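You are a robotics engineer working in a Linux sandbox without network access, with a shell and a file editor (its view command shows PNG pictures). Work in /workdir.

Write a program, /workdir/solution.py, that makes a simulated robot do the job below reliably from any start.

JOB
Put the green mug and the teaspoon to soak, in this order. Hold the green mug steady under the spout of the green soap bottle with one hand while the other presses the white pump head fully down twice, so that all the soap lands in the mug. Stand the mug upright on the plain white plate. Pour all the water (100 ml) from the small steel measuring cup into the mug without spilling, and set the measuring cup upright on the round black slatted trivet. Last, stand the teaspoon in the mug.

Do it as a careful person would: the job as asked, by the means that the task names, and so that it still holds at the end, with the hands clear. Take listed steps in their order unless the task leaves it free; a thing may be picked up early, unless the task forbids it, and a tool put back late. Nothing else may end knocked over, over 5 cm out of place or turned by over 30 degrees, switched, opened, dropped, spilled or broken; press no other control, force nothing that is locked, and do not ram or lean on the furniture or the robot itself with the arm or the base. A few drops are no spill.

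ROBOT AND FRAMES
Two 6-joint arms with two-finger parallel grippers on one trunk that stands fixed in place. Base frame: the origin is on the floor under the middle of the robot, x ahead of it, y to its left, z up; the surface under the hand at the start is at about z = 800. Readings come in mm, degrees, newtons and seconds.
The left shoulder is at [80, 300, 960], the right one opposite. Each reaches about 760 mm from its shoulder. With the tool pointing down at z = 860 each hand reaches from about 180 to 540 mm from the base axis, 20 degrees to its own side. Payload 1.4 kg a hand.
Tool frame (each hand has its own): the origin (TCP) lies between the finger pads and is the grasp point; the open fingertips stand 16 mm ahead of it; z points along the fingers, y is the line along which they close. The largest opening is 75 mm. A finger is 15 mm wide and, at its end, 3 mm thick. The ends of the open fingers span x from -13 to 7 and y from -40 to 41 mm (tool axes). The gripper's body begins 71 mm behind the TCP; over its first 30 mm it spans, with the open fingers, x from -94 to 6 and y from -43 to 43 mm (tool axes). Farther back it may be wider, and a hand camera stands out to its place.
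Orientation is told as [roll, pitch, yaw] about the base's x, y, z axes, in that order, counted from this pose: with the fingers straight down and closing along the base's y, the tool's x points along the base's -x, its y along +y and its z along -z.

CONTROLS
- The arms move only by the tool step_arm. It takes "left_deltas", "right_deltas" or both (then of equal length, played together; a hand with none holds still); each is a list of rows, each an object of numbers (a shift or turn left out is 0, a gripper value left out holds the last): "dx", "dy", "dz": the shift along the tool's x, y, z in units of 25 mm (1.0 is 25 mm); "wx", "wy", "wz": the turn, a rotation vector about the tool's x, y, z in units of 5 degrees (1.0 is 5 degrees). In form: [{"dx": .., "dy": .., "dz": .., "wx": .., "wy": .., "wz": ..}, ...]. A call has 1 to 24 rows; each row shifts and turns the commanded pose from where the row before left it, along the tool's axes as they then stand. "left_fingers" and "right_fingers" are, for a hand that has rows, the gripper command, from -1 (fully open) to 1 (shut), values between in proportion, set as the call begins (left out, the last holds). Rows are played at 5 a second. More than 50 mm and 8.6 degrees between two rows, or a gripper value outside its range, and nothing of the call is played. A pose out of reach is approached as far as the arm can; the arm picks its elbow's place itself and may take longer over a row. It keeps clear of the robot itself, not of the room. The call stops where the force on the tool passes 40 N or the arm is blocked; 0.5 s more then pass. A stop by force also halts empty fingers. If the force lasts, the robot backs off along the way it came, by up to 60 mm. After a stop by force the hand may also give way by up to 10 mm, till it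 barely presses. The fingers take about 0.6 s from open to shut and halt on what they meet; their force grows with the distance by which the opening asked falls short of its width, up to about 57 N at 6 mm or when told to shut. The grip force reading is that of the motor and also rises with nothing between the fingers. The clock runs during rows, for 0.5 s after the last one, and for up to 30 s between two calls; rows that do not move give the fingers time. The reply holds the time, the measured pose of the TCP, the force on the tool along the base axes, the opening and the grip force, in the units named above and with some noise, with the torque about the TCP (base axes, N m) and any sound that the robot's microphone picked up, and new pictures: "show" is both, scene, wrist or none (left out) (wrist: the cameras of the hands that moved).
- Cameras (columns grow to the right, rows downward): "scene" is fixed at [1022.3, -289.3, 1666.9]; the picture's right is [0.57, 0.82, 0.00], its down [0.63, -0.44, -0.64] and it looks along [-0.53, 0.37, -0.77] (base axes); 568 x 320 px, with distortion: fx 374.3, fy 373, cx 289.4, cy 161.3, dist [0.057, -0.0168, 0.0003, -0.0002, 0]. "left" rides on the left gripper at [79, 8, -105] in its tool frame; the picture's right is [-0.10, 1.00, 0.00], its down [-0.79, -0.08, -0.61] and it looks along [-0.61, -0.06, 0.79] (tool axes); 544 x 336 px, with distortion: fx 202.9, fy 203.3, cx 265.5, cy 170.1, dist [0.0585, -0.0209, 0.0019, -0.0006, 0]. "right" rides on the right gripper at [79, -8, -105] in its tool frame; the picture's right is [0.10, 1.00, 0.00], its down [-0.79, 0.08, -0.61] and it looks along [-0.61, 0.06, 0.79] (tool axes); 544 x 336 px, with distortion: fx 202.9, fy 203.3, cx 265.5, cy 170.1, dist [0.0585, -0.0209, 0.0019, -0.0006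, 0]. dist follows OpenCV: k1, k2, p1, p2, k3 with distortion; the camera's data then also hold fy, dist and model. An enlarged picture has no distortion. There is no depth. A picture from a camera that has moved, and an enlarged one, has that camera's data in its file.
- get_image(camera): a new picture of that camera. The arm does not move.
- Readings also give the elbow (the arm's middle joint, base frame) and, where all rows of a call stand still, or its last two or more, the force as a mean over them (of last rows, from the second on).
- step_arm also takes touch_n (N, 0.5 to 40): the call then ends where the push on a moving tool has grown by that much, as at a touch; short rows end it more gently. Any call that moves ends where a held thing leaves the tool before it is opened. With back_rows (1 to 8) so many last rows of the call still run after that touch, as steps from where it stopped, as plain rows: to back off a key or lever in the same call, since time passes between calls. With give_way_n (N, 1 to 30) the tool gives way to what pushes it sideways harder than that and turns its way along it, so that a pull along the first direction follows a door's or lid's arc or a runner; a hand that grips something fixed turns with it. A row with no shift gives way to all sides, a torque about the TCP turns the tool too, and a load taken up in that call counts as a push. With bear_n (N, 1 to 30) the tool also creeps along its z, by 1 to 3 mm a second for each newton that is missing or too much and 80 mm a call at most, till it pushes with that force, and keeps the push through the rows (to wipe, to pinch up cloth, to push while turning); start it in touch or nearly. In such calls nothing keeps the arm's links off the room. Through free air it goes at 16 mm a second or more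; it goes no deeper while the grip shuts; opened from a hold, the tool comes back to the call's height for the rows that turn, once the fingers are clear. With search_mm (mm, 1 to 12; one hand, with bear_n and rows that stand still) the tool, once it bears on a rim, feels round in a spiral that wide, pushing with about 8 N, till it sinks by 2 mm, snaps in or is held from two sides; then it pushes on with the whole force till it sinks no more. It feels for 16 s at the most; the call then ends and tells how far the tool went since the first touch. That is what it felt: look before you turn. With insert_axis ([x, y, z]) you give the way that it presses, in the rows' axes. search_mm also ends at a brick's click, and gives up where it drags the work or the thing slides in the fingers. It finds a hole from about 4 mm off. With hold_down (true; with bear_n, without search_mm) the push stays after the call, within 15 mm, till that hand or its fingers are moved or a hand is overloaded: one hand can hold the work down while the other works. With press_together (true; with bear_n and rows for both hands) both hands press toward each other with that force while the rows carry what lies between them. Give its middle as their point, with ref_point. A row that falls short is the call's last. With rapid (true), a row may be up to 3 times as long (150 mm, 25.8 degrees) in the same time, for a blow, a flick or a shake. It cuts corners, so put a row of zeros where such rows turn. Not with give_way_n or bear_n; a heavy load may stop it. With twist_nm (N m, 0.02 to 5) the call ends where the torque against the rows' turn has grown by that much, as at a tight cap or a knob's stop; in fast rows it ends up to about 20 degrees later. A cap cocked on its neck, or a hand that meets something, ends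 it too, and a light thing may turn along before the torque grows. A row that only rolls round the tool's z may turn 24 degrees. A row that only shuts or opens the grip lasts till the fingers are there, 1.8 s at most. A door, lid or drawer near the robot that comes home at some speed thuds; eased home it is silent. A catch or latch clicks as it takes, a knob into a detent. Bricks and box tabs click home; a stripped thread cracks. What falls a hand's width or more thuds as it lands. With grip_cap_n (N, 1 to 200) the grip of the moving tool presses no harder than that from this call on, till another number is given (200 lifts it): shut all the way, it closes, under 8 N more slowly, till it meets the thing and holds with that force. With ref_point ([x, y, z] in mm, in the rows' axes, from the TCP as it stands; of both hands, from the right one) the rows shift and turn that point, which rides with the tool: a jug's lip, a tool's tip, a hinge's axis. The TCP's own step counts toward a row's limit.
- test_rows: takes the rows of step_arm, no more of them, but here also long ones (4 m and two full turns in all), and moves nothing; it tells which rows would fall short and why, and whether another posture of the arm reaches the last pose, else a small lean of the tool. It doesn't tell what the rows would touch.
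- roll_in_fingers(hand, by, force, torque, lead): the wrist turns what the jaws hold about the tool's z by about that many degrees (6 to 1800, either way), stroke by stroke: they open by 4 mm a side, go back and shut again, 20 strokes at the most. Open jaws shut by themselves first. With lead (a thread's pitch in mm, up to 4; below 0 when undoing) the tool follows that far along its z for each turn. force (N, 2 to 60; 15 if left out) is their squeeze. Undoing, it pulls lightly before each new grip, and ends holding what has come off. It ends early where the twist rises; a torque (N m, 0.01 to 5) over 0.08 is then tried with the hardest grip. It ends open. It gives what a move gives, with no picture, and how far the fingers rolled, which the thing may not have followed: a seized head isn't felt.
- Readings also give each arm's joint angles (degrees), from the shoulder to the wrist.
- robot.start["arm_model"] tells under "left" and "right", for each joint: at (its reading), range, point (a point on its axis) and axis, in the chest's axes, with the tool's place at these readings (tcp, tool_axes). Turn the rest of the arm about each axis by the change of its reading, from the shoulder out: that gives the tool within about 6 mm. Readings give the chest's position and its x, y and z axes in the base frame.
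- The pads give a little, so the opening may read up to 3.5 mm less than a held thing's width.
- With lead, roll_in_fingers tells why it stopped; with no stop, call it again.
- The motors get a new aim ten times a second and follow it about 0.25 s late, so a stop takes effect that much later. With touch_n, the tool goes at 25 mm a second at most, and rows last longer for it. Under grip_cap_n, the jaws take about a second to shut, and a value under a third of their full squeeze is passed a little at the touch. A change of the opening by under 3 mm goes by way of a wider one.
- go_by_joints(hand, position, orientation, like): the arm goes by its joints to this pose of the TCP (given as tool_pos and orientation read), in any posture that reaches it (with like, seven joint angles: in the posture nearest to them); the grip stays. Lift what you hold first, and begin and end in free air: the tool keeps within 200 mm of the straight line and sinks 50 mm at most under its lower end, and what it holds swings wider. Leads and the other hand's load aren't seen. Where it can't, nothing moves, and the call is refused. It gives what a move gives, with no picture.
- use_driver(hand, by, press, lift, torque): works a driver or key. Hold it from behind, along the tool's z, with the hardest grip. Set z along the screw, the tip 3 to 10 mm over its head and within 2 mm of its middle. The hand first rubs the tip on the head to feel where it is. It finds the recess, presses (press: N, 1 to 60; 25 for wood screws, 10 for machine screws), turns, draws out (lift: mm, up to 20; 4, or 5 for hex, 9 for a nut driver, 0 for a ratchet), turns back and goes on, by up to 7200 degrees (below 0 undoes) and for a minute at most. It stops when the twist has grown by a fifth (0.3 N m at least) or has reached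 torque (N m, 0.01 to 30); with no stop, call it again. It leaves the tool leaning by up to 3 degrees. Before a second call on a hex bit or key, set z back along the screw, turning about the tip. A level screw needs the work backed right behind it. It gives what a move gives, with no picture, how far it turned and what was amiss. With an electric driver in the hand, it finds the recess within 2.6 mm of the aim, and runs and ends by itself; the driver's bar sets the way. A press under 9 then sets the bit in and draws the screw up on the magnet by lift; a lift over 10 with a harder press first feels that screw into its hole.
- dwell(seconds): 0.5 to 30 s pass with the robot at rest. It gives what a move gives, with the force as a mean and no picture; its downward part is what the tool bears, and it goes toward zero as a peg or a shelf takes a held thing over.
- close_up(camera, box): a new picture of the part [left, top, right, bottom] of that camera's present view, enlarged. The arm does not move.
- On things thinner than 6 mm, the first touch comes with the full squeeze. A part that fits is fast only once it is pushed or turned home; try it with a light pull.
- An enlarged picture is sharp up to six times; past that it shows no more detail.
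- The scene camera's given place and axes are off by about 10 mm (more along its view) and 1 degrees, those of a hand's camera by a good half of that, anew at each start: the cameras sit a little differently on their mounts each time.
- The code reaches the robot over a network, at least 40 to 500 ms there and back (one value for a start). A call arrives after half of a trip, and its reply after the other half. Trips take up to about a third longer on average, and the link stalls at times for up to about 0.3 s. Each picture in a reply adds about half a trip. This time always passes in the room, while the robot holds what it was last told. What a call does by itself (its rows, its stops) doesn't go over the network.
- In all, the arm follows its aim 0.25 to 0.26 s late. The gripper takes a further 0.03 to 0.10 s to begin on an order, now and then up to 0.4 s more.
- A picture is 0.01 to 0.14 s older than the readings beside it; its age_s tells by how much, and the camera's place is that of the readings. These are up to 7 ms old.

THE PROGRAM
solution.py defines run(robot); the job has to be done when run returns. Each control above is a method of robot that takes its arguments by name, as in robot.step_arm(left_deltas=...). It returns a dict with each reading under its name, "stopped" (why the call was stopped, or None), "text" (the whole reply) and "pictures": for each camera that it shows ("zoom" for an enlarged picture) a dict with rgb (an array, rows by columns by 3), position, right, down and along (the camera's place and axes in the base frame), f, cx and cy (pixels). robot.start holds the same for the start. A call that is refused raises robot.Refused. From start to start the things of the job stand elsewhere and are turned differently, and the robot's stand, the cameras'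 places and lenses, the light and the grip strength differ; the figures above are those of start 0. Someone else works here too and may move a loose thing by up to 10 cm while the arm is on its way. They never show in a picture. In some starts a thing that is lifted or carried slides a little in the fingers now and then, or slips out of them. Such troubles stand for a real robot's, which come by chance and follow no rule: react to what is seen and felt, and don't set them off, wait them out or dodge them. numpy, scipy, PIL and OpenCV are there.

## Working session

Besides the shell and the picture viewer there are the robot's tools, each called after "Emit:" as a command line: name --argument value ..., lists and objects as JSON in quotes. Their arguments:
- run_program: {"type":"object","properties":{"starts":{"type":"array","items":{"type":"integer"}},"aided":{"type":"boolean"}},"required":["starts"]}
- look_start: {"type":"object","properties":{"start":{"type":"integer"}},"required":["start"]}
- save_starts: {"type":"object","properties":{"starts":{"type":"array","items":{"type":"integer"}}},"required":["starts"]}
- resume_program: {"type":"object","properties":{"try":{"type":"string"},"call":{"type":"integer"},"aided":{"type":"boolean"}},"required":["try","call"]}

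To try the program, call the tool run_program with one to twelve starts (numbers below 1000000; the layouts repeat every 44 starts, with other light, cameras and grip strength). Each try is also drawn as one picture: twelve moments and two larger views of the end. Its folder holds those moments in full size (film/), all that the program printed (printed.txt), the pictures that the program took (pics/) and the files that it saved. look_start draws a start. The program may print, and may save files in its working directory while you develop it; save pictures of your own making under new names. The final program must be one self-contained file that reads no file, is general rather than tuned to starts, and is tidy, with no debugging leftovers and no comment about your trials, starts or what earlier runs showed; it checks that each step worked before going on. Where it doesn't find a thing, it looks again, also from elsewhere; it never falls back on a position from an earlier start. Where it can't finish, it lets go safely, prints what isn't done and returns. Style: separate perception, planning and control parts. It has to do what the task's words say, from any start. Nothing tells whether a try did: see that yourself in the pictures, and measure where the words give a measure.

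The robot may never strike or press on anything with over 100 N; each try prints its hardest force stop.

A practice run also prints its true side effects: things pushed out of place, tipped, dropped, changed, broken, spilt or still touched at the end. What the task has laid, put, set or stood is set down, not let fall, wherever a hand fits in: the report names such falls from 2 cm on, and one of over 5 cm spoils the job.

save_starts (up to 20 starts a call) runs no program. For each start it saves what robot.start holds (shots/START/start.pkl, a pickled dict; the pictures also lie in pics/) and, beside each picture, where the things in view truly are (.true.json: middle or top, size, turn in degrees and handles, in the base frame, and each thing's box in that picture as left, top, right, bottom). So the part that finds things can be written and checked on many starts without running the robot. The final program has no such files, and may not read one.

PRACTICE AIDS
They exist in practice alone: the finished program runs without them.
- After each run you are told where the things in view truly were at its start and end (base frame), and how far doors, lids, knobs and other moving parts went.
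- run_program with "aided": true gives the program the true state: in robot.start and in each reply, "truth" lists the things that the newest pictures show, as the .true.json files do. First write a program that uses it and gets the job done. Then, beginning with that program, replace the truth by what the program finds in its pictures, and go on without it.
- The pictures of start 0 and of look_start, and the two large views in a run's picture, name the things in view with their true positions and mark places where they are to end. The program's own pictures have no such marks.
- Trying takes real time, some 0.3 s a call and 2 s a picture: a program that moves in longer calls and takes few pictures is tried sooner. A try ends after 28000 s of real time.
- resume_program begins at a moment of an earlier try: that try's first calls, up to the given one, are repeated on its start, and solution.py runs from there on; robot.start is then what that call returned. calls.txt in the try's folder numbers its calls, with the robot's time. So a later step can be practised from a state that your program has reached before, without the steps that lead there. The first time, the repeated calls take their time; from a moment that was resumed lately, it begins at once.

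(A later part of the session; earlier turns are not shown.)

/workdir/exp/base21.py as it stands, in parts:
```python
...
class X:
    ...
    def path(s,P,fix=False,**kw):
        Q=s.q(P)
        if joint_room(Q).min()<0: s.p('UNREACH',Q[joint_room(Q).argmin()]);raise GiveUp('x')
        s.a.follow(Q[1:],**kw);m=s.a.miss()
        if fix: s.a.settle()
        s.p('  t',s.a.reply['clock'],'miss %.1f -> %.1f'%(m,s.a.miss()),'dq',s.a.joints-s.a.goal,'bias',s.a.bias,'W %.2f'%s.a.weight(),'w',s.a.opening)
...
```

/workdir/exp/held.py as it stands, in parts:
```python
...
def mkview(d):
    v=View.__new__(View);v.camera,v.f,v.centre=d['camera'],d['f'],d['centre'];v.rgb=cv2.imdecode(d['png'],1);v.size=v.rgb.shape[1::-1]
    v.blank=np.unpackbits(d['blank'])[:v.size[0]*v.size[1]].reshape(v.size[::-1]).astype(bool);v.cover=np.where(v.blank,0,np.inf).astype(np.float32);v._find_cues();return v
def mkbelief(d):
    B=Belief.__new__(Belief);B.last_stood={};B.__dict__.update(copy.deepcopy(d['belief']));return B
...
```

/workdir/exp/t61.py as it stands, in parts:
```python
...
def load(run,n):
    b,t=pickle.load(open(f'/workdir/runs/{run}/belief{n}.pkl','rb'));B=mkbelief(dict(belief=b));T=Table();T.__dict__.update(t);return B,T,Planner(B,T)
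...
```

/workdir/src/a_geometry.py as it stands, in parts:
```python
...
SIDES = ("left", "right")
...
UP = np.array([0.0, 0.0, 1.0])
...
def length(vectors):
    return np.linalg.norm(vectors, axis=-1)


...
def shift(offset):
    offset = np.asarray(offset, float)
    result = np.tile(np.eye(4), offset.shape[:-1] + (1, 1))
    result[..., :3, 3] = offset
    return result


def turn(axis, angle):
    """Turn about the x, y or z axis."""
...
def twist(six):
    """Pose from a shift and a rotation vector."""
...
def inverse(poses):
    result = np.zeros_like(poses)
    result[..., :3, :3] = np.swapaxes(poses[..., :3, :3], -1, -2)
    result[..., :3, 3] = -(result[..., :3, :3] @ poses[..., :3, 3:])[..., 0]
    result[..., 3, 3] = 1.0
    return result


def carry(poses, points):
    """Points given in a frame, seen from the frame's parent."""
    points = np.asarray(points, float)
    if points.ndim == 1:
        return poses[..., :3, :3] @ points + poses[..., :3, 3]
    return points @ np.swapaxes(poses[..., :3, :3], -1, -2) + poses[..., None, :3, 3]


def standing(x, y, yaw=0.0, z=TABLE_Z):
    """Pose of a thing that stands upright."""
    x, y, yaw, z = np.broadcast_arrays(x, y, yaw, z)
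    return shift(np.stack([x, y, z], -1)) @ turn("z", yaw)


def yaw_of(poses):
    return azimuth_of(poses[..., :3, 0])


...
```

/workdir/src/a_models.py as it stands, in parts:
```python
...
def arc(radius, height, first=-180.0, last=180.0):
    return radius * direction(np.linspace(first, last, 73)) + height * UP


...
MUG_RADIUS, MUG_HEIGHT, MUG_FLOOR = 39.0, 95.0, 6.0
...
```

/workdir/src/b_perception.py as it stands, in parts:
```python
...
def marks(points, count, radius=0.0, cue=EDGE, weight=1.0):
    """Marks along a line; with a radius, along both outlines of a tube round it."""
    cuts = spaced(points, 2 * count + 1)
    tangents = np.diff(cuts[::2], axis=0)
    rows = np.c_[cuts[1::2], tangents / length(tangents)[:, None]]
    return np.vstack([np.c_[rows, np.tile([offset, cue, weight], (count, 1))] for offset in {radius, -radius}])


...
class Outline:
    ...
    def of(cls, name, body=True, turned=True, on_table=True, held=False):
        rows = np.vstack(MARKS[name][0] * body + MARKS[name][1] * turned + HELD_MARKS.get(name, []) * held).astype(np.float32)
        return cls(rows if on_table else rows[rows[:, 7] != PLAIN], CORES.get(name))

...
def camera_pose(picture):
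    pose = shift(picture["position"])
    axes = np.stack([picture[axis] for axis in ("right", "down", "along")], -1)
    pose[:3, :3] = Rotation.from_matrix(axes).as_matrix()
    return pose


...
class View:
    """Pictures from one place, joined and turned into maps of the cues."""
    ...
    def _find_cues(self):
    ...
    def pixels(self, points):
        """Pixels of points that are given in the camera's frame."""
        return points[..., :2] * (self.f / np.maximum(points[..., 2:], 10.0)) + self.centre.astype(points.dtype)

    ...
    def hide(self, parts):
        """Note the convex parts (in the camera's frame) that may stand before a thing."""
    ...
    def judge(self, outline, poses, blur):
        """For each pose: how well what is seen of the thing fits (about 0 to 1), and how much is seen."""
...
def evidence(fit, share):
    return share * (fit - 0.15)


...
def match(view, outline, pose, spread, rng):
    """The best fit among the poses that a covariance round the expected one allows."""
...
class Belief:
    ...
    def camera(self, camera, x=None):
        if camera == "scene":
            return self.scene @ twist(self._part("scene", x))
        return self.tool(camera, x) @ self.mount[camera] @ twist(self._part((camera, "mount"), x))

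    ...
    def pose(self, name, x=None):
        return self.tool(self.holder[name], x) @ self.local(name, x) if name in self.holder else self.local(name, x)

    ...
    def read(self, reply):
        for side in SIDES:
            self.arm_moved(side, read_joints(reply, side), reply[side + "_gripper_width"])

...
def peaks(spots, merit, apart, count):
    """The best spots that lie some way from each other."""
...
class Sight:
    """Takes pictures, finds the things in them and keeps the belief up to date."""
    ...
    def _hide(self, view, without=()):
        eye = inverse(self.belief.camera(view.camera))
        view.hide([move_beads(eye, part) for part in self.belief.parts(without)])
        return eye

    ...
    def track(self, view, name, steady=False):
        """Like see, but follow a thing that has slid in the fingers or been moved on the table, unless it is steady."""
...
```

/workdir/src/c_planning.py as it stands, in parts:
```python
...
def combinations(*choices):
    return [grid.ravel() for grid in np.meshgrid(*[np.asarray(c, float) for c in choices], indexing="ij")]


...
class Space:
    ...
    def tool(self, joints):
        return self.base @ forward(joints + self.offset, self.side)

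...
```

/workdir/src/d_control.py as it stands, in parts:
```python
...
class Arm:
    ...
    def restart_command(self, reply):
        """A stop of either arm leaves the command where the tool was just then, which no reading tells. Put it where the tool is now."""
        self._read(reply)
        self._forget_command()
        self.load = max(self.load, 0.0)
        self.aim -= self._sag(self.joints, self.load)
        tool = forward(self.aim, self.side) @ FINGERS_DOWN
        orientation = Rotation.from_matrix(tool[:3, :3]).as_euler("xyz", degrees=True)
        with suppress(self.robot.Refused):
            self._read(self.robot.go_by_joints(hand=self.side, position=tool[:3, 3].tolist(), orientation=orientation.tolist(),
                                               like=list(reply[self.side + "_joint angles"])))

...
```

```bash
cd /workdir && cat > exp/t248.py <<'E'
import sys,json,glob;sys.path.insert(0,'src')
from e_job import *
from PIL import Image
np.set_printoptions(precision=2,suppress=True,linewidth=200)
def pic(f):
    p=json.load(open(f[:-4]+'.json'));p['rgb']=np.array(Image.open(f).convert('RGB'));return p
rng=np.random.default_rng(0)
P='runs/064_start248/pics/'
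p=pic(P+'709_zoom.png');v=View('scene',[p]);v.hide([]);eye=inverse(camera_pose(p))
xs,ys,yaw=(g.ravel() for g in np.mgrid[500:900:6.,-600:0:6.,0:1:2.])
poses=shift([0,0,6.])@standing(xs,ys,yaw)
m=evidence(*v.judge(Outline.of('mug',turned=False),eye@poses,4.0));mug=poses[m.argmax()]
pp=mug@turn('z',np.arange(0,360,4.));mug=pp[evidence(*v.judge(Outline.of('mug',body=False),eye@pp,2.5)).argmax()]
print(mug[:3,3],yaw_of(mug))
def stands(view,mug):
    outline = Outline(marks([(0, 0, -22), (0, 0, 38)], 14, 2.6).astype(np.float32), None)
    around, skew, lean = (grid.ravel() for grid in np.mgrid[:360:3.0, -30:31:15.0, 14:39:6.0])
    poses = mug @ turn("z", around) @ shift([MUG_RADIUS - 6.0, 0.0, MUG_HEIGHT]) @ turn("z", skew) @ turn("y", lean)
    spread = np.diag(np.square([1.5, 1.5, 0.1, 3.0, 3.0, 0.1]))
    idx=peaks(poses[:, :3, 3], evidence(*view.judge(outline, poses, 1.5)), 5.0, 6)
    fs=[match(view, outline, poses[i], spread, rng) for i in idx]
    return [(int(around[i]),int(skew[i]),int(lean[i]),round(f.fit,2),round(f.share,1)) for i,f in zip(idx,fs)]
for n in ['709_zoom','713_right','717_right','721_right','738_right','742_right','755_right','777_right','781_right','785_right','789_right']:
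    p=pic(P+n+'.png');v=View(n.split('_')[1].replace('zoom','scene'),[p]);v.hide([]);e=inverse(camera_pose(p))@mug
    f=match(v,Outline.of('mug',on_table=False),e,np.diag(np.square([18,18,15,3,3,6.] if 'right' in n else [3,3,2,.5,.5,3])),rng);e=e@twist(f.step)
    print(n,np.round(p['position']),'mug %.2f/%.1f'%(f.fit,f.share),f.step,sorted(stands(v,e),key=lambda t:-t[3])[:3])
E
python3 exp/t248.py
```

```text
[ 782. -210.  806.] -12.000000000000032
709_zoom [1380.  -80. 1513.] mug 0.55/1.0 [-0.72 -2.09 -0.05  0.14  0.02  1.63] [(354, 0, 38, 0.74, 1.0), (345, 15, 38, 0.72, 1.0), (81, -30, 20, 0.72, 1.0)]
713_right [ 544. -255.  984.] mug 0.83/0.8 [-24.25 -10.27   5.25  -0.05   0.17   0.01] [(357, 15, 38, 0.42, 1.0), (348, 30, 38, 0.41, 1.0), (6, -30, 32, 0.22, 1.0)]
717_right [501. -97. 965.] mug 0.70/1.0 [-24.46 -14.18   5.59  -0.62   0.05  -0.01] [(354, 15, 38, 0.32, 1.0), (3, -15, 26, 0.24, 1.0), (165, -30, 20, 0.23, 1.0)]
721_right [ 535. -383. 1005.] mug 0.69/1.0 [-22.62 -14.36   6.34  -0.16   0.37  10.04] [(345, 15, 38, 0.34, 1.0), (336, 30, 26, 0.29, 1.0), (354, -15, 38, 0.26, 1.0)]
738_right [ 505. -304.  982.] mug 0.78/1.0 [-20.51 -13.13   6.81   0.64   0.62  -6.71] [(0, -15, 14, 0.26, 1.0), (9, -15, 26, 0.24, 1.0), (351, 30, 14, 0.19, 1.0)]
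742_right [ 543. -152.  914.] mug 0.58/0.9 [ -7.84 -13.44   7.17   0.05   1.59  -0.01] [(342, 15, 20, 0.38, 1.0), (351, 15, 20, 0.37, 1.0), (177, -15, 14, 0.36, 1.0)]
755_right [ 464. -299.  944.] mug 0.73/0.9 [-12.71 -10.65   6.96   0.69   0.22   0.01] [(354, 15, 32, 0.43, 1.0), (345, 30, 14, 0.41, 1.0), (6, -30, 26, 0.37, 1.0)]
777_right [ 546. -267.  910.] mug 0.74/0.3 [  0.73 -16.2    6.98   0.05   0.24   0.  ] [(57, 30, 38, 0.31, 0.5), (69, 30, 38, 0.22, 0.7), (252, -15, 32, 0.0, 0.0)]
781_right [480. -70. 901.] mug 0.02/1.0 [-40.11  -8.03   3.55  -0.95  -1.13  -0.  ] [(51, 30, 38, 0.51, 1.0), (60, 15, 38, 0.5, 1.0), (90, -30, 38, 0.5, 1.0)]
785_right [ 413. -108.  964.] mug 0.59/0.9 [ -9.22 -18.88   7.95  -0.5    0.11   0.01] [(72, -30, 14, 0.51, 1.0), (81, -30, 14, 0.49, 1.0), (96, 30, 14, 0.49, 1.0)]
789_right [ 567. -345.  909.] mug 0.42/1.0 [3.57 2.47 8.49 0.05 0.   5.23] [(357, 15, 38, 0.39, 1.0), (348, 30, 38, 0.37, 1.0), (6, -15, 38, 0.27, 1.0)]
```

```bash
cd /workdir && cat >> exp/t248.py <<'E'
tiles=[]
for n in ['709_zoom','713_right','717_right','721_right','738_right','755_right']:
    p=pic(P+n+'.png');v=View(n.split('_')[1].replace('zoom','scene'),[p]);v.hide([]);e=inverse(camera_pose(p))@mug
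    f=match(v,Outline.of('mug',on_table=False),e,np.diag(np.square([18,18,15,3,3,6.] if 'right' in n else [3,3,2,.5,.5,3])),rng);e=e@twist(f.step)
    c=v.pixels(carry(e,[0,0,100.]));r=70*v.f/carry(e,[0,0,100.])[2];s=220/r
    M=np.array([[s,0,220-s*c[0]],[0,s,220-s*c[1]]]);im=cv2.warpAffine(v.rgb,M,(440,440),flags=cv2.INTER_CUBIC)
    for q in v.pixels(carry(e,arc(37.4,94.6))): cv2.circle(im,tuple(np.int32(M@np.r_[q,1])),1,(255,0,0),-1)
    a,sk,l=sorted(stands(v,e),key=lambda t:-t[3])[0][:3]
    T=e@turn('z',a)@shift([MUG_RADIUS-6,0,MUG_HEIGHT])@turn('z',sk)@turn('y',l)
    for q in v.pixels(carry(T,np.outer(np.linspace(-22,38,7),UP))): cv2.circle(im,tuple(np.int32(M@np.r_[q,1])),2,(0,0,255),-1)
    tiles.append(im)
Image.fromarray(np.vstack([np.hstack(tiles[:3]),np.hstack(tiles[3:])])).save('view/s248b.png')
E
python3 exp/t248.py >/dev/null; grep -n "SPOON_HANDLE =" -A2 src/a_models.py; grep -n "MUG_RADIUS" src/a_models.py | head -3; grep -n "class SpoonStation" -A45 src/c_planning.py
```

```text
77:SPOON_HANDLE = np.array([(22, 0, 10), (37, 0, 13), (52, 0, 12), (72, 0, 7.2), (95, 0, 3.2), (116, 0, 2.8)])
78-SPOON_TIP = np.array([-23.0, 0.0, 8.0])
79-PUMP_TOP, NOZZLE = np.array([0.0, 0.0, 176.0]), np.array([71.0, 0.0, 153.0])
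74:MUG_RADIUS, MUG_HEIGHT, MUG_FLOOR = 39.0, 95.0, 6.0
86:    "mug": Solid(((MUG_RADIUS, 0, MUG_HEIGHT),), beads(MUG_HANDLE, 8, 8)),
474:class SpoonStation(Station):
475-    """Lower the spoon into the mug, bowl first, leaning a little or not at all, and if possible in sight of the scene camera."""
476-
477-    def __init__(self, belief):
478-        lean, toward, spin, drop = combinations((0, 11, 22), np.arange(0.0, 360.0, 45.0), np.arange(0.0, 360.0, 20.0), (3, 13))
479-        lean, toward, spin, drop = (values[(lean > 0) | (toward == 0)] for values in (lean, toward, spin, drop))
480-        foot = belief.pose("mug")[:3, 3]
481-        above, mouth = foot + (MUG_HEIGHT + 22.0) * UP, foot + (MUG_HEIGHT - 35.0) * UP
482-        tips = foot + np.outer(MUG_FLOOR + drop, UP) - 0.62 * lean[:, None] * direction(toward)
483-        attitudes = turn("z", toward) @ turn("y", lean - 90.0) @ turn("x", spin) @ shift(-SPOON_TIP)
484-        paths = np.stack([shift(above) @ attitudes, shift(mouth) @ attitudes, shift(tips) @ attitudes], 1)
485-        super().__init__("spoon", paths, 0.5 * (lean / 22.0) ** 2 + 0.08 * drop, ("mug", "plate"))
486-        self.sight_line = beads([above + 30.0 * UP, belief.camera("scene")[:3, 3]], 80, 0)[:30]
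487-
488-    def rate(self, space, grasp):
489-        costs = super().rate(space, grasp)
490-        able = np.isfinite(costs)
491-        if able.any():
492-            arms = np.concatenate(space.arm(space.joints(self.paths[able, 0] @ grasp.hold), grasp.widths[1]), 1)
493-            costs[able] += 1.5 * shortfall(sphere_gap(arms.reshape(-1, 4), self.sight_line).reshape(len(arms), -1).min(1), 25.0)
494-        return costs
495-
496-
497-def soap_paths(belief):
498-    """Poses of the mug before the spout and under it, and their costs."""
499-    bottle = belief.pose("bottle")
500-    aside, height, yaw = combinations((0, 8, -8, 15, -15), (24, 13), np.arange(0.0, 360.0, 12.0))
501-    holds = bottle @ standing(87.0, aside, yaw, height)
502-    return np.stack([shift(15.0 * bottle[:3, 0] + 5.0 * UP) @ holds, holds], 1), (aside / 11.0) ** 2 + 0.8 * (height < 20)
503-
504-
505-def press_paths(belief):
506-    """Tool poses with the fingertips over the pump head, on it, and at the end of its stroke."""
507-    top = carry(belief.pose("bottle"), PUMP_TOP)
508-    ways = combinations(np.arange(0.0, 360.0, 6.0), (20, 35, 48, 58, 66, 74, 82, 90), (0, 6), (0, 20, -20))
509-    heading, tilt, short, roll = ways
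510-    steep = (short == 0) & (roll == 0) & (heading % 12 == 0)
511-    heading, tilt, short, roll = (values[(tilt > 80) | (tilt > 70) & (short == 0) | steep] for values in ways)
512-    touch = pointing(top - short[:, None] * direction(heading), heading, tilt) @ turn("z", roll) @ shift(-FINGERTIP)
513-    costs = ((tilt - 50.0) / 35.0) ** 2 + 0.3 * short + 0.04 * np.abs(roll)
514-    return np.stack([raised(touch, 25.0), touch, raised(touch, -PUMP_STROKE)], 1), costs
515-
516-
517-def pressing_aim(joints, side, share=1.0):
518-    """The command under which the soft joints press the fingertips down."""
519-    return joints + joint_sag(joints, side, FINGERTIP, share * PUMP_FORCE)
```

View /workdir/view/s248b.png

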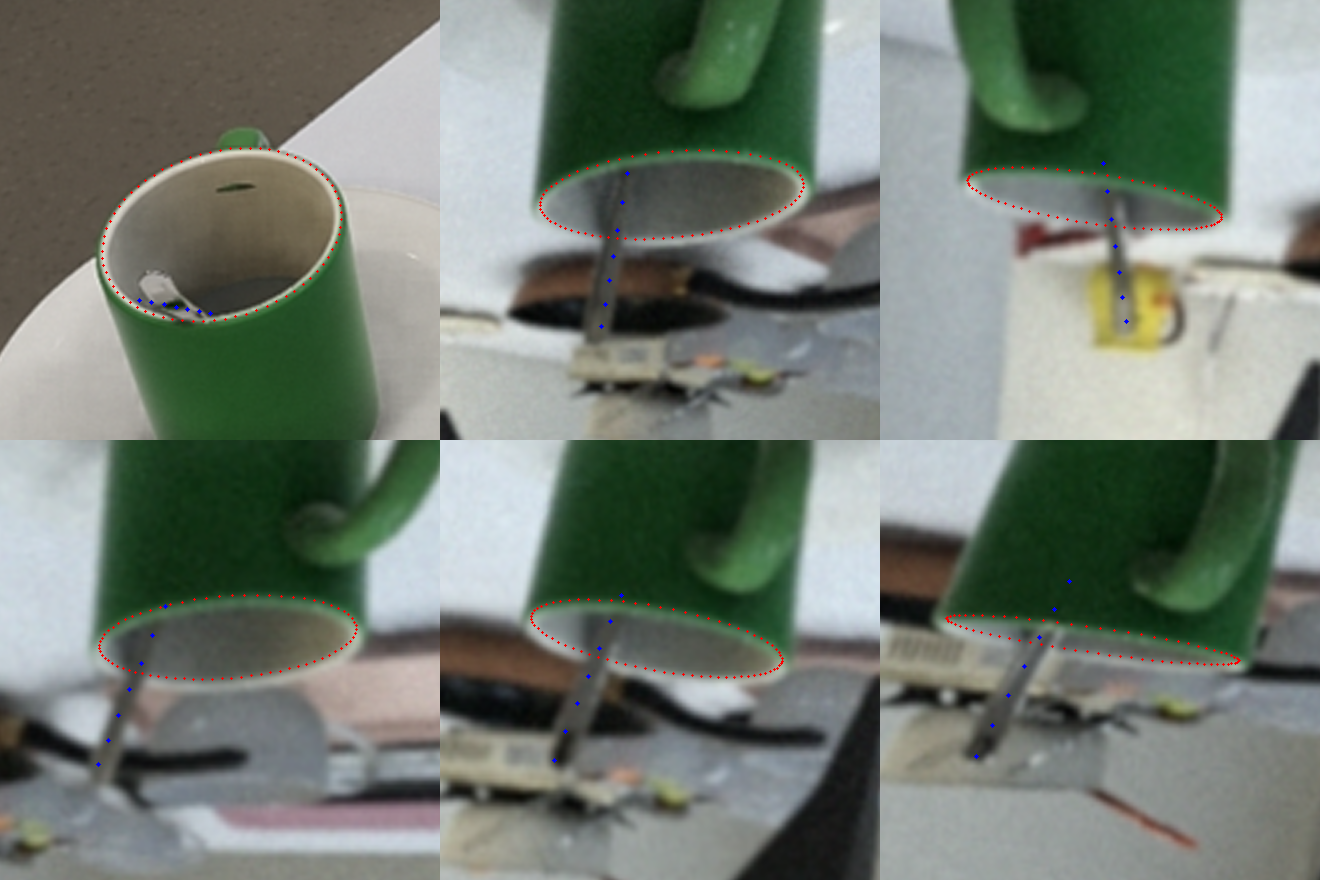

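```bash
cd /workdir && ls runs/05[45]*/track*.pkl | wc -l; ls runs/*/stands*.pkl | wc -l; nproc; cat exp/free.py | head -40; for r in runs/059_start* runs/064_start*; do echo -n "$(basename $r): "; tail -40 $r/calls.txt | awk '{printf "%s ", substr($4,1,1)}'; echo; done
```

```text
2716
135
2
from held import *
def one(run):
    out=[]
    for f in sorted(glob.glob(f'/workdir/runs/{run}/track*.pkl')):
        d=pickle.load(open(f,'rb'));B=mkbelief(d);S=Sight(None,B);S.turn_votes=copy.deepcopy(d['votes']);v=mkview(d);tr=d['truth']
        for name in S.ORDER:
            if name not in d['names'] or name not in B.anchor or name in B.holder or name not in NAMES or NAMES[name] not in tr: continue
            e0=length(err(B,name,tr)[:2]);P=B.pose(name);line=B.camera(v.camera)[:3,3]-P[:3,3];depth=(inverse(B.camera(v.camera))@P)[2,3]
            S.last=None;r=S.track(v,name,name in d['steady'])
            if S.last is not None: out.append((run[2]+run[9:],d['n'],v.camera!='scene',name,r,S.last.fit,S.last.share,e0,length(err(B,name,tr)[:2]),depth,np.degrees(np.arcsin(line[2]/length(line)))))
    return out
if __name__=='__main__':
    from multiprocessing import Pool
    runs=[r.split('/')[-1] for r in sorted(glob.glob('/workdir/runs/'+(sys.argv[1] if len(sys.argv)>1 else '03[89]_*')))]
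    res=sum(Pool(2).map(one,runs,1),[]);pickle.dump(res,open('/tmp/free.pkl','wb'))
    for name in NAMES:
        for hand in (0,1):
            rs=[r for r in res if r[3]==name and r[2]==hand and r[7]<14]
            print(name,'hand' if hand else 'scene',len(rs),'T/N/F',[sum(r[4] is x for r in rs) for x in (True,None,False)],'err %.2f'%np.sqrt(np.mean([r[8]**2 for r in rs])),end=' | ')
        print()
    for r in res:
        if r[7]<14 and (r[4] is False or r[8]>r[7]+8): print('%s/%d hand%d %s %s fit %.2f/%.1f err %d->%d depth %d elev %d'%r)
059_start236: t s d g c d g c t s t s t s d g c t s t s t s s t s t s t s c c c c c c c c c c 
059_start237: t s d g c d g c t s d g c t s t s t s t s s t s t s t s t s c c c c c c c c c c 
059_start238: t s t s d g c d g c t s d g c t s t s t s t s s t s t s t s c c c c c c c c c c 
059_start239: t s t s d g c d g c t s d g c t s t s t s s t s t s t s t s c c c c c c c c c c 
059_start240: t s d g c d g c t s t s d g c t s t s t s t s s t s t s t s c c c c c c c c c c 
059_start241: t s t s t s d g c t s t s t s t s t s t s s t s t s t s t s c c c c c c c c c c 
059_start242: t s t s d g c d g c t s d g c t s t s t s s t s t s t s t s c c c c c c c c c c 
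059_start243: t s d g c d g c t s t s t s d g c t s t s t s s t s t s t s c c c c c c c c c c 
059_start244: d g c d g c t s t s d g c t s t s t s s t s t s t s t s t s c c c c c c c c c c 
059_start245: g c t s t s d g c t s t s t s t s t s t s s t s t s t s t s c c c c c c c c c c 
059_start246: t s d g c d g c t s t s d g c t s t s t s s t s t s t s t s c c c c c c c c c c 
059_start247: t s t s d g c t s t s t s t s t s t s t s t s s t s t s t s c c c c c c c c c c 
064_start248: s t s d g c t s t s c c c c c c c c c t s d g t s t s d g t s c c c c c c c c c 
064_start249: s t s t s t s t s t s s t s t s t s t s c t s d g t s d g c c c c c c c c c t s 
064_start250: t s d g c d g c t s t s t s d g c t s t s t s s t s t s t s c c c c c c c c c c 
064_start251: d g c d g c t s t s d g c t s t s t s t s t s s t s t s t s c c c c c c c c c c 
064_start252: t s t s d g c t s t s t s t s t s t s t s s t s t s t s t s c c c c c c c c c c 
064_start253: t s d g c d g c t s t s d g c t s t s t s s t s t s t s t s c c c c c c c c c c 
064_start254: c d g c t s d g c t s t s t s t s t s s t s t s t s t s t s c c c c c c c c c c 
064_start255: g c t s t s d g c t s t s t s t s t s t s t s s t s t s t s c c c c c c c c c c 
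064_start256: t s t s d g c d g c t s d g c t s t s t s s t s t s t s t s c c c c c c c c c c 
064_start257: t s t s d g c d g c t s t s d g c t s t s t s s t s t s t s c c c c c c c c c c 
064_start258: s t s t s t s t s t s s t s t s t s t s c t s t s d g c c c c c c c c c t s t s 
064_start259: g c t s t s d g c t s t s t s t s t s t s s t s t s t s t s c c c c c c c c c c 
```

```bash
cd /workdir && sed -n 1,25p exp/held.py; cat > exp/stand_data.py <<'E'
# gathers views of the standing mug (with / without the spoon) from the dev runs
from held import *
def one(run):
    out=[]
    for f in sorted(glob.glob(f'/workdir/runs/{run}/track*.pkl')):
        try: d=pickle.load(open(f,'rb'));B=mkbelief(d)
        except Exception as e: continue
        tr=d['truth']
        if 'mug' not in B.anchor or 'mug' in B.holder or 'mug' not in tr or 'teaspoon' not in tr or 'mug' not in d['names']: continue
        e=inverse(B.camera(d['camera']))@B.pose('mug');c=carry(e,[0,0,95.])
        if d['camera']!='scene' and not 170<length(c)<500: continue
        if d['camera']=='scene' and d['f']<1200: continue
        S=Sight(None,B);S.turn_votes=copy.deepcopy(d['votes']);v=mkview(d)
        px=v.pixels(c)
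        if c[2]<50 or not(30<px[0]<v.size[0]-30 and 20<px[1]<v.size[1]-20): continue
        if not S.track(v,'mug'): continue
        mug=S._hide(v,('mug','plate'))@B.pose('mug')
        sp=np.array(tr['teaspoon']['centre']);m=B.pose('mug')[:3,3]
        near=length((sp-m)[:2])<70
        if near and 'spoon' in B.holder: continue
        out.append(dict(run=run,n=d['n'],camera=d['camera'],png=d['png'],f=d['f'],centre=d['centre'],blank=d['blank'],cover=v.cover.astype(np.float16),mug=mug,place=B.pose('mug'),spoon=bool(near and sp[2]>850)))
    return out
if __name__=='__main__':
    from multiprocessing import Pool
    runs=[r.split('/')[-1] for r in sorted(glob.glob('/workdir/runs/05[45]_*'))]
    res=sum(Pool(2).map(one,runs,1),[]);pickle.dump(res,open('/tmp/stand.pkl','wb'))
    from collections import Counter
    print(Counter((r['camera']=='scene',r['spoon']) for r in res))
E
cd exp && time python3 stand_data.py
```

```text
import sys;sys.path[:0]=['/workdir/exp','/workdir/src']
from b_perception import *
import b_perception as bp
import pickle,glob,copy
cv2.setNumThreads(1)
np.set_printoptions(precision=1,suppress=True,linewidth=200)
NAMES={'mug':'mug','cup':'measuring cup','spoon':'teaspoon','plate':'side plate','trivet':'trivet','bottle':'soap bottle'}
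CEN={'mug':(19,0,47.5),'cup':(43.5,0,26),'spoon':(47,0,7),'plate':(0,0,10),'trivet':(0,0,9),'bottle':(0,0,66)}
def mkview(d):
    v=View.__new__(View);v.camera,v.f,v.centre=d['camera'],d['f'],d['centre'];v.rgb=cv2.imdecode(d['png'],1);v.size=v.rgb.shape[1::-1]
    v.blank=np.unpackbits(d['blank'])[:v.size[0]*v.size[1]].reshape(v.size[::-1]).astype(bool);v.cover=np.where(v.blank,0,np.inf).astype(np.float32);v._find_cues();return v
def mkbelief(d):
    B=Belief.__new__(Belief);B.last_stood={};B.__dict__.update(copy.deepcopy(d['belief']));return B
def err(B,name,tr):
    return carry(B.pose(name),CEN[name])-tr[NAMES[name]]['centre']
def draw(view,S,names,sc=1.5):
    im=cv2.resize(view.rgb,None,fx=sc,fy=sc,interpolation=cv2.INTER_CUBIC);B=S.belief
    for name in names:
        eye=S._hide_others(view,name);o=S._outline(name);px,nr,dp,fc=view.project(o,(eye@B.pose(name))[None])[:4]
        seen=view.cover[view.cells(px[0])]>dp[0]
        for p,n,f,m,s,d in zip(px[0],nr[0],fc[0],o.marks,seen,dp[0]):
            if not f or d<20 or abs(p).max()>5000: continue
            p=(p+.5)*sc-.5;t=np.array([-n[1],n[0]])*1.0*sc
            if m[7]==0: cv2.line(im,tuple(np.int32((p-t)*16)),tuple(np.int32((p+t)*16)),(255,0,0) if s else (0,0,255),1,cv2.LINE_AA,4)
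    return im
Counter({(False, False): 289, (True, False): 22, (True, True): 7, (False, True): 1})
real	0m20.520s
user	0m37.147s
sys	0m1.362s
```

```bash
cd /workdir && cat > exp/stand_pool.py <<'E'
from held import *
from scipy.ndimage import maximum_filter
import json,itertools
from PIL import Image
G=np.mgrid[:360:3.0, -30:31:10.0, 14:45:6.0];around,skew,lean=(g.ravel() for g in G)
LOCAL=turn("z", around) @ shift([MUG_RADIUS - 6.0, 0.0, MUG_HEIGHT]) @ turn("z", skew) @ turn("y", lean)
def fits(view,mug,lo,hi,rad):
    o=Outline(marks([(0,0,lo),(0,0,hi)],14,rad).astype(np.float32),None)
    blur=1.5 if view.camera!='scene' else 1.5
    f,s=view.judge(o,mug@LOCAL,blur)
    return maximum_filter((f*s).reshape(G[0].shape),(3,1,1),mode='wrap')
def pic(f):
    p=json.load(open(f[:-4]+'.json'));p['rgb']=np.array(Image.open(f).convert('RGB'));return p
rng=np.random.default_rng(0)
P='/workdir/runs/064_start248/pics/';mug0=shift([782,-210,806.])@turn('z',-12+180)
pos=[]
for n in ['709_zoom','713_right','717_right','721_right','738_right','742_right','755_right']:
    p=pic(P+n+'.png');v=View(n.split('_')[1].replace('zoom','scene'),[p]);v.hide([]);e=inverse(camera_pose(p))@mug0
    f=match(v,Outline.of('mug',on_table=False,turned=False),e,np.diag(np.square([18,18,15,3,3,.1] if 'right' in n else [3,3,2,.5,.5,.1])),rng);pos.append((v,e@twist(f.step)))
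D=[d for d in pickle.load(open('/tmp/stand.pkl','rb')) if not d['spoon']]
V=[]
for d in D:
    v=mkview(d);v.cover=d['cover'].astype(np.float32);V.append((v,d['mug']@turn('z',-yaw_of(d['place']))))
groups=[]
for i,d in enumerate(D):
    same=[j for j in range(len(D)) if D[j]['run']==d['run'] and length(D[j]['place'][:3,3]-d['place'][:3,3])<8 and D[j]['camera']!='scene']
    eye=lambda j:(lambda u:u/length(u))(inverse(V[j][1])[:3,3]-[0,0,95])
    for _ in range(6):
        if len(same)>=3 and d['camera']!='scene':
            g=tuple(sorted(rng.choice(same,3,replace=False)))
            if min(length(eye(a)-eye(b)) for a,b in itertools.combinations(g,2))>0.25: groups.append(g)
groups=sorted(set(groups));print(len(groups),'groups')
for lo,hi,rad in ((-22,38,2.6),(-5,42,2.6),(-5,42,3.2),(0,42,3.0),(-10,40,3.0)):
    F=[fits(v,m,lo,hi,rad) for v,m in V];Fp=[fits(v,m,lo,hi,rad) for v,m in pos]
    for nm,pool in (('mean',lambda a:np.mean(a,0).max()),('min',lambda a:np.min(a,0).max())):
        neg=np.array([pool([F[j] for j in g]) for g in groups])
        print(lo,hi,rad,nm,'pos',np.round([100*pool([Fp[j] for j in g]) for g in ((1,2,3),(4,5,6),(1,4,5),(2,3,6),(0,1,2,3))]),'neg',np.round(100*np.percentile(neg,[50,90,99,100])))
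E
cd exp && time python3 stand_pool.py
```

```text
139 groups
-22 38 2.6 mean pos [35. 34. 32. 35. 41.] neg [13. 24. 39. 49.]
-22 38 2.6 min pos [30. 25. 25. 30. 30.] neg [ 5. 13. 19. 20.]
-5 42 2.6 mean pos [41. 52. 43. 50. 47.] neg [16. 26. 37. 46.]
-5 42 2.6 min pos [38. 45. 37. 42. 34.] neg [ 4. 16. 21. 22.]
-5 42 3.2 mean pos [41. 55. 43. 52. 46.] neg [15. 25. 34. 41.]
-5 42 3.2 min pos [34. 45. 34. 41. 34.] neg [ 4. 14. 21. 21.]
0 42 3.0 mean pos [43. 60. 51. 53. 47.] neg [20. 30. 42. 43.]
0 42 3.0 min pos [36. 47. 36. 46. 36.] neg [ 6. 18. 28. 28.]
-10 40 3.0 mean pos [41. 50. 43. 48. 46.] neg [13. 23. 36. 43.]
-10 40 3.0 min pos [36. 43. 35. 43. 35.] neg [ 4. 13. 18. 20.]
real	0m56.447s
user	0m51.521s
sys	0m5.058s
```

```bash
cd /workdir && cat > exp/stand_single.py <<'E'
from held import *
from multiprocessing import Pool
G=np.mgrid[:360:3.0, -30:31:15.0, 14:39:6.0];G2=np.mgrid[:360:3.0, -30:31:10.0, 14:45:6.0]
def loc(G):
    around,skew,lean=(g.ravel() for g in G)
    return turn("z", around) @ shift([MUG_RADIUS - 6.0, 0.0, MUG_HEIGHT]) @ turn("z", skew) @ turn("y", lean)
L1,L2=loc(G),loc(G2)
def single(view,mug,lo,hi,rad,L):
    rng=np.random.default_rng(0)
    o=Outline(marks([(0,0,lo),(0,0,hi)],14,rad).astype(np.float32),None);poses=mug@L
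    spread = np.diag(np.square([1.5, 1.5, 0.1, 3.0, 3.0, 0.1]))
    best = poses[peaks(poses[:, :3, 3], evidence(*view.judge(o, poses, 1.5)), 5.0, 6)]
    f=max((match(view,o,p,spread,rng) for p in best),key=lambda one: evidence(one.fit, one.share))
    return f.fit*(f.share>.7)
OPT=((-22,38,2.6,L1),(-10,40,3.0,L2),(-10,40,2.6,L2),(-15,40,2.8,L2))
def pos(f):
    rgb,ff,c,mug=pickle.load(open(f,'rb'))
    v=View.__new__(View);v.camera,v.f,v.centre,v.rgb='x',ff,c,rgb;v.size=rgb.shape[1::-1];v.blank=np.zeros(rgb.shape[:2],bool);v.cover=np.full(rgb.shape[:2],np.inf,np.float32);v._find_cues()
    return [ff>600]+[single(v,mug,*o) for o in OPT]
def neg(d):
    v=mkview(d);v.cover=d['cover'].astype(np.float32)
    return [d['camera']=='scene']+[single(v,d['mug'],*o) for o in OPT]
if __name__=='__main__':
    fs=sorted(glob.glob('/workdir/runs/*/stands*.pkl'));D=[d for d in pickle.load(open('/tmp/stand.pkl','rb')) if not d['spoon']]
    with Pool(2) as p: A=np.array(p.map(pos,fs));N=np.array(p.map(neg,D))
    for sc in (1,0):
        a,n=A[A[:,0]==sc,1:],N[N[:,0]==sc,1:]
        print('scene' if sc else 'hand',len(a),len(n))
        for i,o in enumerate(OPT): print('  ',o[:3],'pos',np.round(100*np.percentile(a[:,i],[5,10,25,50])),'neg',np.round(100*np.percentile(n[:,i],[50,90,97,99,100])))
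    print([(f.split('/')[-2],np.round(100*a[1:]).astype(int).tolist()) for f,a in zip(fs,A) if a[1]<.55])
E
cd exp && time python3 stand_single.py
```

```text
scene 129 22
   (-22, 38, 2.6) pos [56. 59. 71. 83.] neg [78. 86. 87. 87. 87.]
   (-10, 40, 3.0) pos [56. 65. 74. 84.] neg [78. 85. 86. 86. 86.]
   (-10, 40, 2.6) pos [64. 67. 76. 84.] neg [83. 86. 87. 87. 87.]
   (-15, 40, 2.8) pos [57. 64. 74. 83.] neg [79. 83. 84. 85. 85.]
hand 6 289
   (-22, 38, 2.6) pos [62. 62. 66. 76.] neg [23. 87. 93. 94. 95.]
   (-10, 40, 3.0) pos [57. 59. 67. 82.] neg [30. 88. 92. 93. 96.]
   (-10, 40, 2.6) pos [58. 60. 67. 76.] neg [31. 90. 94. 94. 96.]
   (-15, 40, 2.8) pos [62. 64. 70. 78.] neg [29. 89. 93. 94. 95.]
[('034_start30', [52, 60, 59, 56]), ('035_start42', [45, 64, 59, 54]), ('038_start118', [42, 40, 49, 42]), ('041_start122', [45, 54, 60, 54]), ('041_start123', [54, 52, 65, 62])]
real	1m59.431s
user	3m53.396s
sys	0m1.341s
```

```bash
cd /workdir && cat > exp/stand_show.py <<'E'
from stand_single import *
from PIL import Image
def best(d):
    v=mkview(d);v.cover=d['cover'].astype(np.float32);mug=d['mug']
    rng=np.random.default_rng(0)
    o=Outline(marks([(0,0,-22),(0,0,38)],14,2.6).astype(np.float32),None);poses=mug@L1
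    spread = np.diag(np.square([1.5, 1.5, 0.1, 3.0, 3.0, 0.1]))
    b = poses[peaks(poses[:, :3, 3], evidence(*v.judge(o, poses, 1.5)), 5.0, 6)]
    f,p=max(((match(v,o,p,spread,rng),p) for p in b),key=lambda one: evidence(one[0].fit, one[0].share))
    c=v.pixels(carry(mug,[0,0,95.]));r=75*v.f/carry(mug,[0,0,95.])[2];s=90/r
    M=np.array([[s,0,90-s*c[0]],[0,s,90-s*c[1]]]);im=cv2.warpAffine(v.rgb,M,(180,180),flags=cv2.INTER_CUBIC)
    for q in v.pixels(carry(p@twist(f.step),np.outer(np.linspace(-22,38,5),UP))): cv2.circle(im,tuple(np.int32(M@np.r_[q,1])),1,(255,0,0),-1)
    cv2.putText(im,'%s/%d %d'%(d['run'][-3:],d['n'],100*f.fit),(2,12),0,.42,(0,0,255),1)
    return f.fit*(f.share>.7),im
if __name__=='__main__':
    D=[d for d in pickle.load(open('/tmp/stand.pkl','rb')) if not d['spoon']]
    with Pool(2) as p: R=p.map(best,D)
    R.sort(key=lambda r:-r[0]);print(np.round([100*r[0] for r in R[:110:3]]))
    ims=[r[1] for r in R[:84:3]]
    Image.fromarray(np.vstack([np.hstack(ims[i:i+7]) for i in range(0,28,7)])).save('/workdir/view/neg.png')
E
cd exp && python3 stand_show.py
```

```text
[95. 94. 93. 93. 92. 92. 91. 90. 88. 87. 87. 86. 86. 85. 85. 83. 82. 80. 79. 77. 76. 71. 67. 63. 59. 56. 56. 54. 50. 46. 44. 42. 42. 39. 38. 37. 36.]
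```

View /workdir/view/neg.png

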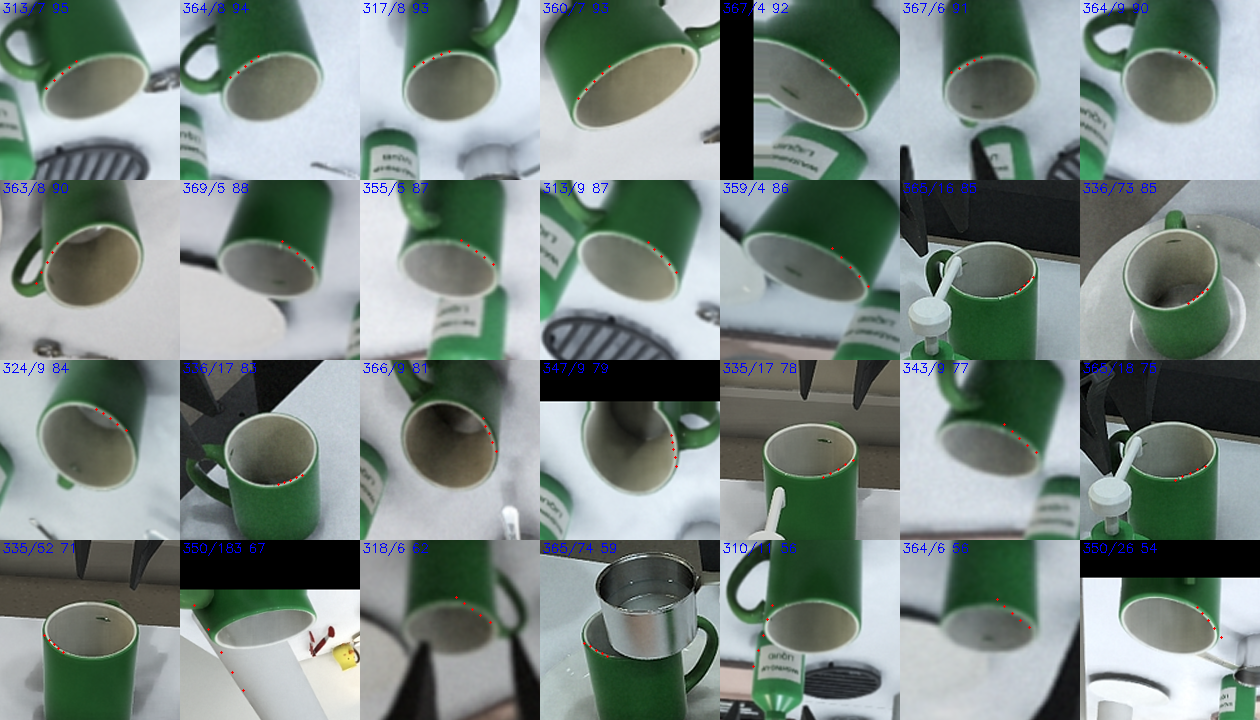

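```bash
cd /workdir && sed -i 's/d\[.f.\]<1200/d["f"]<900/; s/05\[45\]_\*/05[2-5]_*/' exp/stand_data.py && python3 - <<'E'
import re
s=open('/workdir/exp/stand_data.py').read()
s=s.replace("        if near and 'spoon' in B.holder: continue\n","        if near and 'spoon' in B.holder or min(length(B.tool(sd)[:3,3]-m-[0,0,95]) for sd in SIDES)<(170 if d['camera']=='scene' else 90) or 'cup' in B.holder and length(B.pose('cup')[:3,3]-m)<220: continue\n")
s=s.replace("05[2-5]_*","0[45][0-9]_*")
open('/workdir/exp/stand_data.py','w').write(s)
E
ls -d runs/04*/ | sed 's/_.*//' | sort | uniq -c | tr '\n' ' '; cd exp && time python3 stand_data.py
```

```text
      1 runs/040      12 runs/041       1 runs/042       1 runs/043       8 runs/044       4 runs/045       2 runs/046       2 runs/047      12 runs/048       4 runs/049 Counter({(False, False): 398, (True, False): 101, (True, True): 57, (False, True): 3})
real	1m36.777s
user	3m0.178s
sys	0m4.709s
```

```bash
cd /workdir && cp -r src exp/src_059 && cat > exp/stand_new.py <<'E'
from held import *
from multiprocessing import Pool
import json,itertools
from PIL import Image
G2=np.mgrid[:360:3.0, -30:31:10.0, 14:45:6.0]
around,skew,lean=(g.ravel() for g in G2)
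L=turn("z", around) @ shift([MUG_RADIUS - 6.0, 0.0, MUG_HEIGHT]) @ turn("z", skew) @ turn("y", lean)
def blot(v,mug,w):
    ring=carry(mug,arc(37.4,94.6))
    cv2.polylines(v.cover,[np.int32(np.round(v.pixels(ring)))],True,0.0,int(round(w*v.f/ring[:,2].mean()+2)))
def fits(views,lo,hi,rad,w,minshare):
    rng=np.random.default_rng(0)
    o=Outline(marks([(0,0,lo),(0,0,hi)],14,rad).astype(np.float32),None)
    spread = np.diag(np.square([1.5, 1.5, 0.1, 3.0, 3.0, 0.1]))
    merit=0
    for v,m in views:
        v.cover=v.cover0.copy();blot(v,m,w);merit=merit+evidence(*v.judge(o,m@L,1.5))
    out=[]
    for p in L[peaks(carry(L,20*UP),merit,5.0,6)]:
        fs=[match(v,o,m@p,spread,rng) for v,m in views]
        out.append([f.fit*(f.share>minshare) for f in fs])
    return np.array(out)
def mkpos(f):
    rgb,ff,c,mug=pickle.load(open(f,'rb'))
    v=View.__new__(View);v.camera,v.f,v.centre,v.rgb='x',ff,c,rgb;v.size=rgb.shape[1::-1];v.blank=np.zeros(rgb.shape[:2],bool);v.cover0=np.full(rgb.shape[:2],np.inf,np.float32);v._find_cues()
    return v,mug
def mkneg(d):
    v=mkview(d);v.cover0=d['cover'].astype(np.float32);return v,d['mug']@turn('z',-yaw_of(d['place']))
OPT=((-22,38,2.6,5,.6),(-10,40,2.6,5,.6),(-15,40,2.8,5,.6),(-15,40,2.8,7,.6))
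def pos(f):
    vm=mkpos(f);return [vm[0].f>600]+[fits([vm],*o).max() for o in OPT]
def neg(d):
    vm=mkneg(d);return [d['camera']=='scene']+[fits([vm],*o).max() for o in OPT]
if __name__=='__main__':
    fs=sorted(glob.glob('/workdir/runs/*/stands*.pkl'));D=[d for d in pickle.load(open('/tmp/stand.pkl','rb')) if not d['spoon']]
    D=[d for i,d in enumerate(D) if d['camera']=='scene' or i%2]
    with Pool(2) as p: A=np.array(p.map(pos,fs));N=np.array(p.map(neg,D))
    pickle.dump((fs,A,[(d['run'],d['n']) for d in D],N),open('/tmp/new.pkl','wb'))
    for sc in (1,0):
        a,n=A[A[:,0]==sc,1:],N[N[:,0]==sc,1:]
        print('scene' if sc else 'hand',len(a),len(n))
        for i,o in enumerate(OPT): print('  ',o,'pos',np.round(100*np.percentile(a[:,i],[5,10,25,50])),'neg',np.round(100*np.percentile(n[:,i],[50,90,97,99,100])))
E
cd exp && time python3 stand_new.py
```

```text
scene 129 101
   (-22, 38, 2.6, 5, 0.6) pos [ 0.  0. 46. 72.] neg [32. 63. 71. 80. 83.]
   (-10, 40, 2.6, 5, 0.6) pos [ 0. 18. 54. 75.] neg [43. 67. 80. 82. 83.]
   (-15, 40, 2.8, 5, 0.6) pos [ 0.  0. 47. 71.] neg [40. 63. 79. 80. 81.]
   (-15, 40, 2.8, 7, 0.6) pos [ 0.  0. 30. 59.] neg [35. 63. 78. 80. 81.]
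hand 6 199
   (-22, 38, 2.6, 5, 0.6) pos [68. 69. 73. 81.] neg [29. 56. 65. 69. 74.]
   (-10, 40, 2.6, 5, 0.6) pos [74. 74. 76. 81.] neg [37. 63. 74. 79. 81.]
   (-15, 40, 2.8, 5, 0.6) pos [68. 69. 72. 83.] neg [34. 60. 71. 76. 79.]
   (-15, 40, 2.8, 7, 0.6) pos [66. 67. 70. 84.] neg [31. 60. 70. 75. 79.]
real	2m23.189s
user	4m28.891s
sys	0m2.873s
```

```bash
cd /workdir && cat > exp/stand_show2.py <<'E'
from stand_new import *
def tile(v,mug,txt):
    rng=np.random.default_rng(0);v.cover=v.cover0.copy();blot(v,mug,5)
    o=Outline(marks([(0,0,-15),(0,0,40)],14,2.8).astype(np.float32),None);poses=mug@L
    spread = np.diag(np.square([1.5, 1.5, 0.1, 3.0, 3.0, 0.1]))
    b = poses[peaks(carry(L,20*UP), evidence(*v.judge(o, poses, 1.5)), 5.0, 6)]
    f,p=max(((match(v,o,p,spread,rng),p) for p in b),key=lambda one: one[0].fit*(one[0].share>.6))
    c=v.pixels(carry(mug,[0,0,95.]));r=75*v.f/carry(mug,[0,0,95.])[2];s=90/r
    M=np.array([[s,0,90-s*c[0]],[0,s,90-s*c[1]]]);im=cv2.warpAffine(v.rgb,M,(180,180),flags=cv2.INTER_CUBIC)
    for q in v.pixels(carry(p@twist(f.step),np.outer(np.linspace(-15,40,4),UP))): cv2.circle(im,tuple(np.int32(M@np.r_[q,1])),1,(255,0,0),-1)
    cv2.putText(im,'%s %d/%d'%(txt,100*f.fit,100*f.share),(2,12),0,.42,(0,0,255),1);return im
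fs,A,ids,N=pickle.load(open('/tmp/new.pkl','rb'));D={(d['run'],d['n']):d for d in pickle.load(open('/tmp/stand.pkl','rb'))}
ims=[tile(*mkneg(D[ids[i]]),'neg') for i in np.argsort(-N[:,3])[:28:2]]+[tile(*mkpos(fs[i]),'pos') for i in np.argsort(A[:,3])[:42:3]]
Image.fromarray(np.vstack([np.hstack(ims[i:i+7]) for i in range(0,28,7)])).save('/workdir/view/neg.png')
E
cd exp && python3 stand_show2.py
```

```text
(no output)
```

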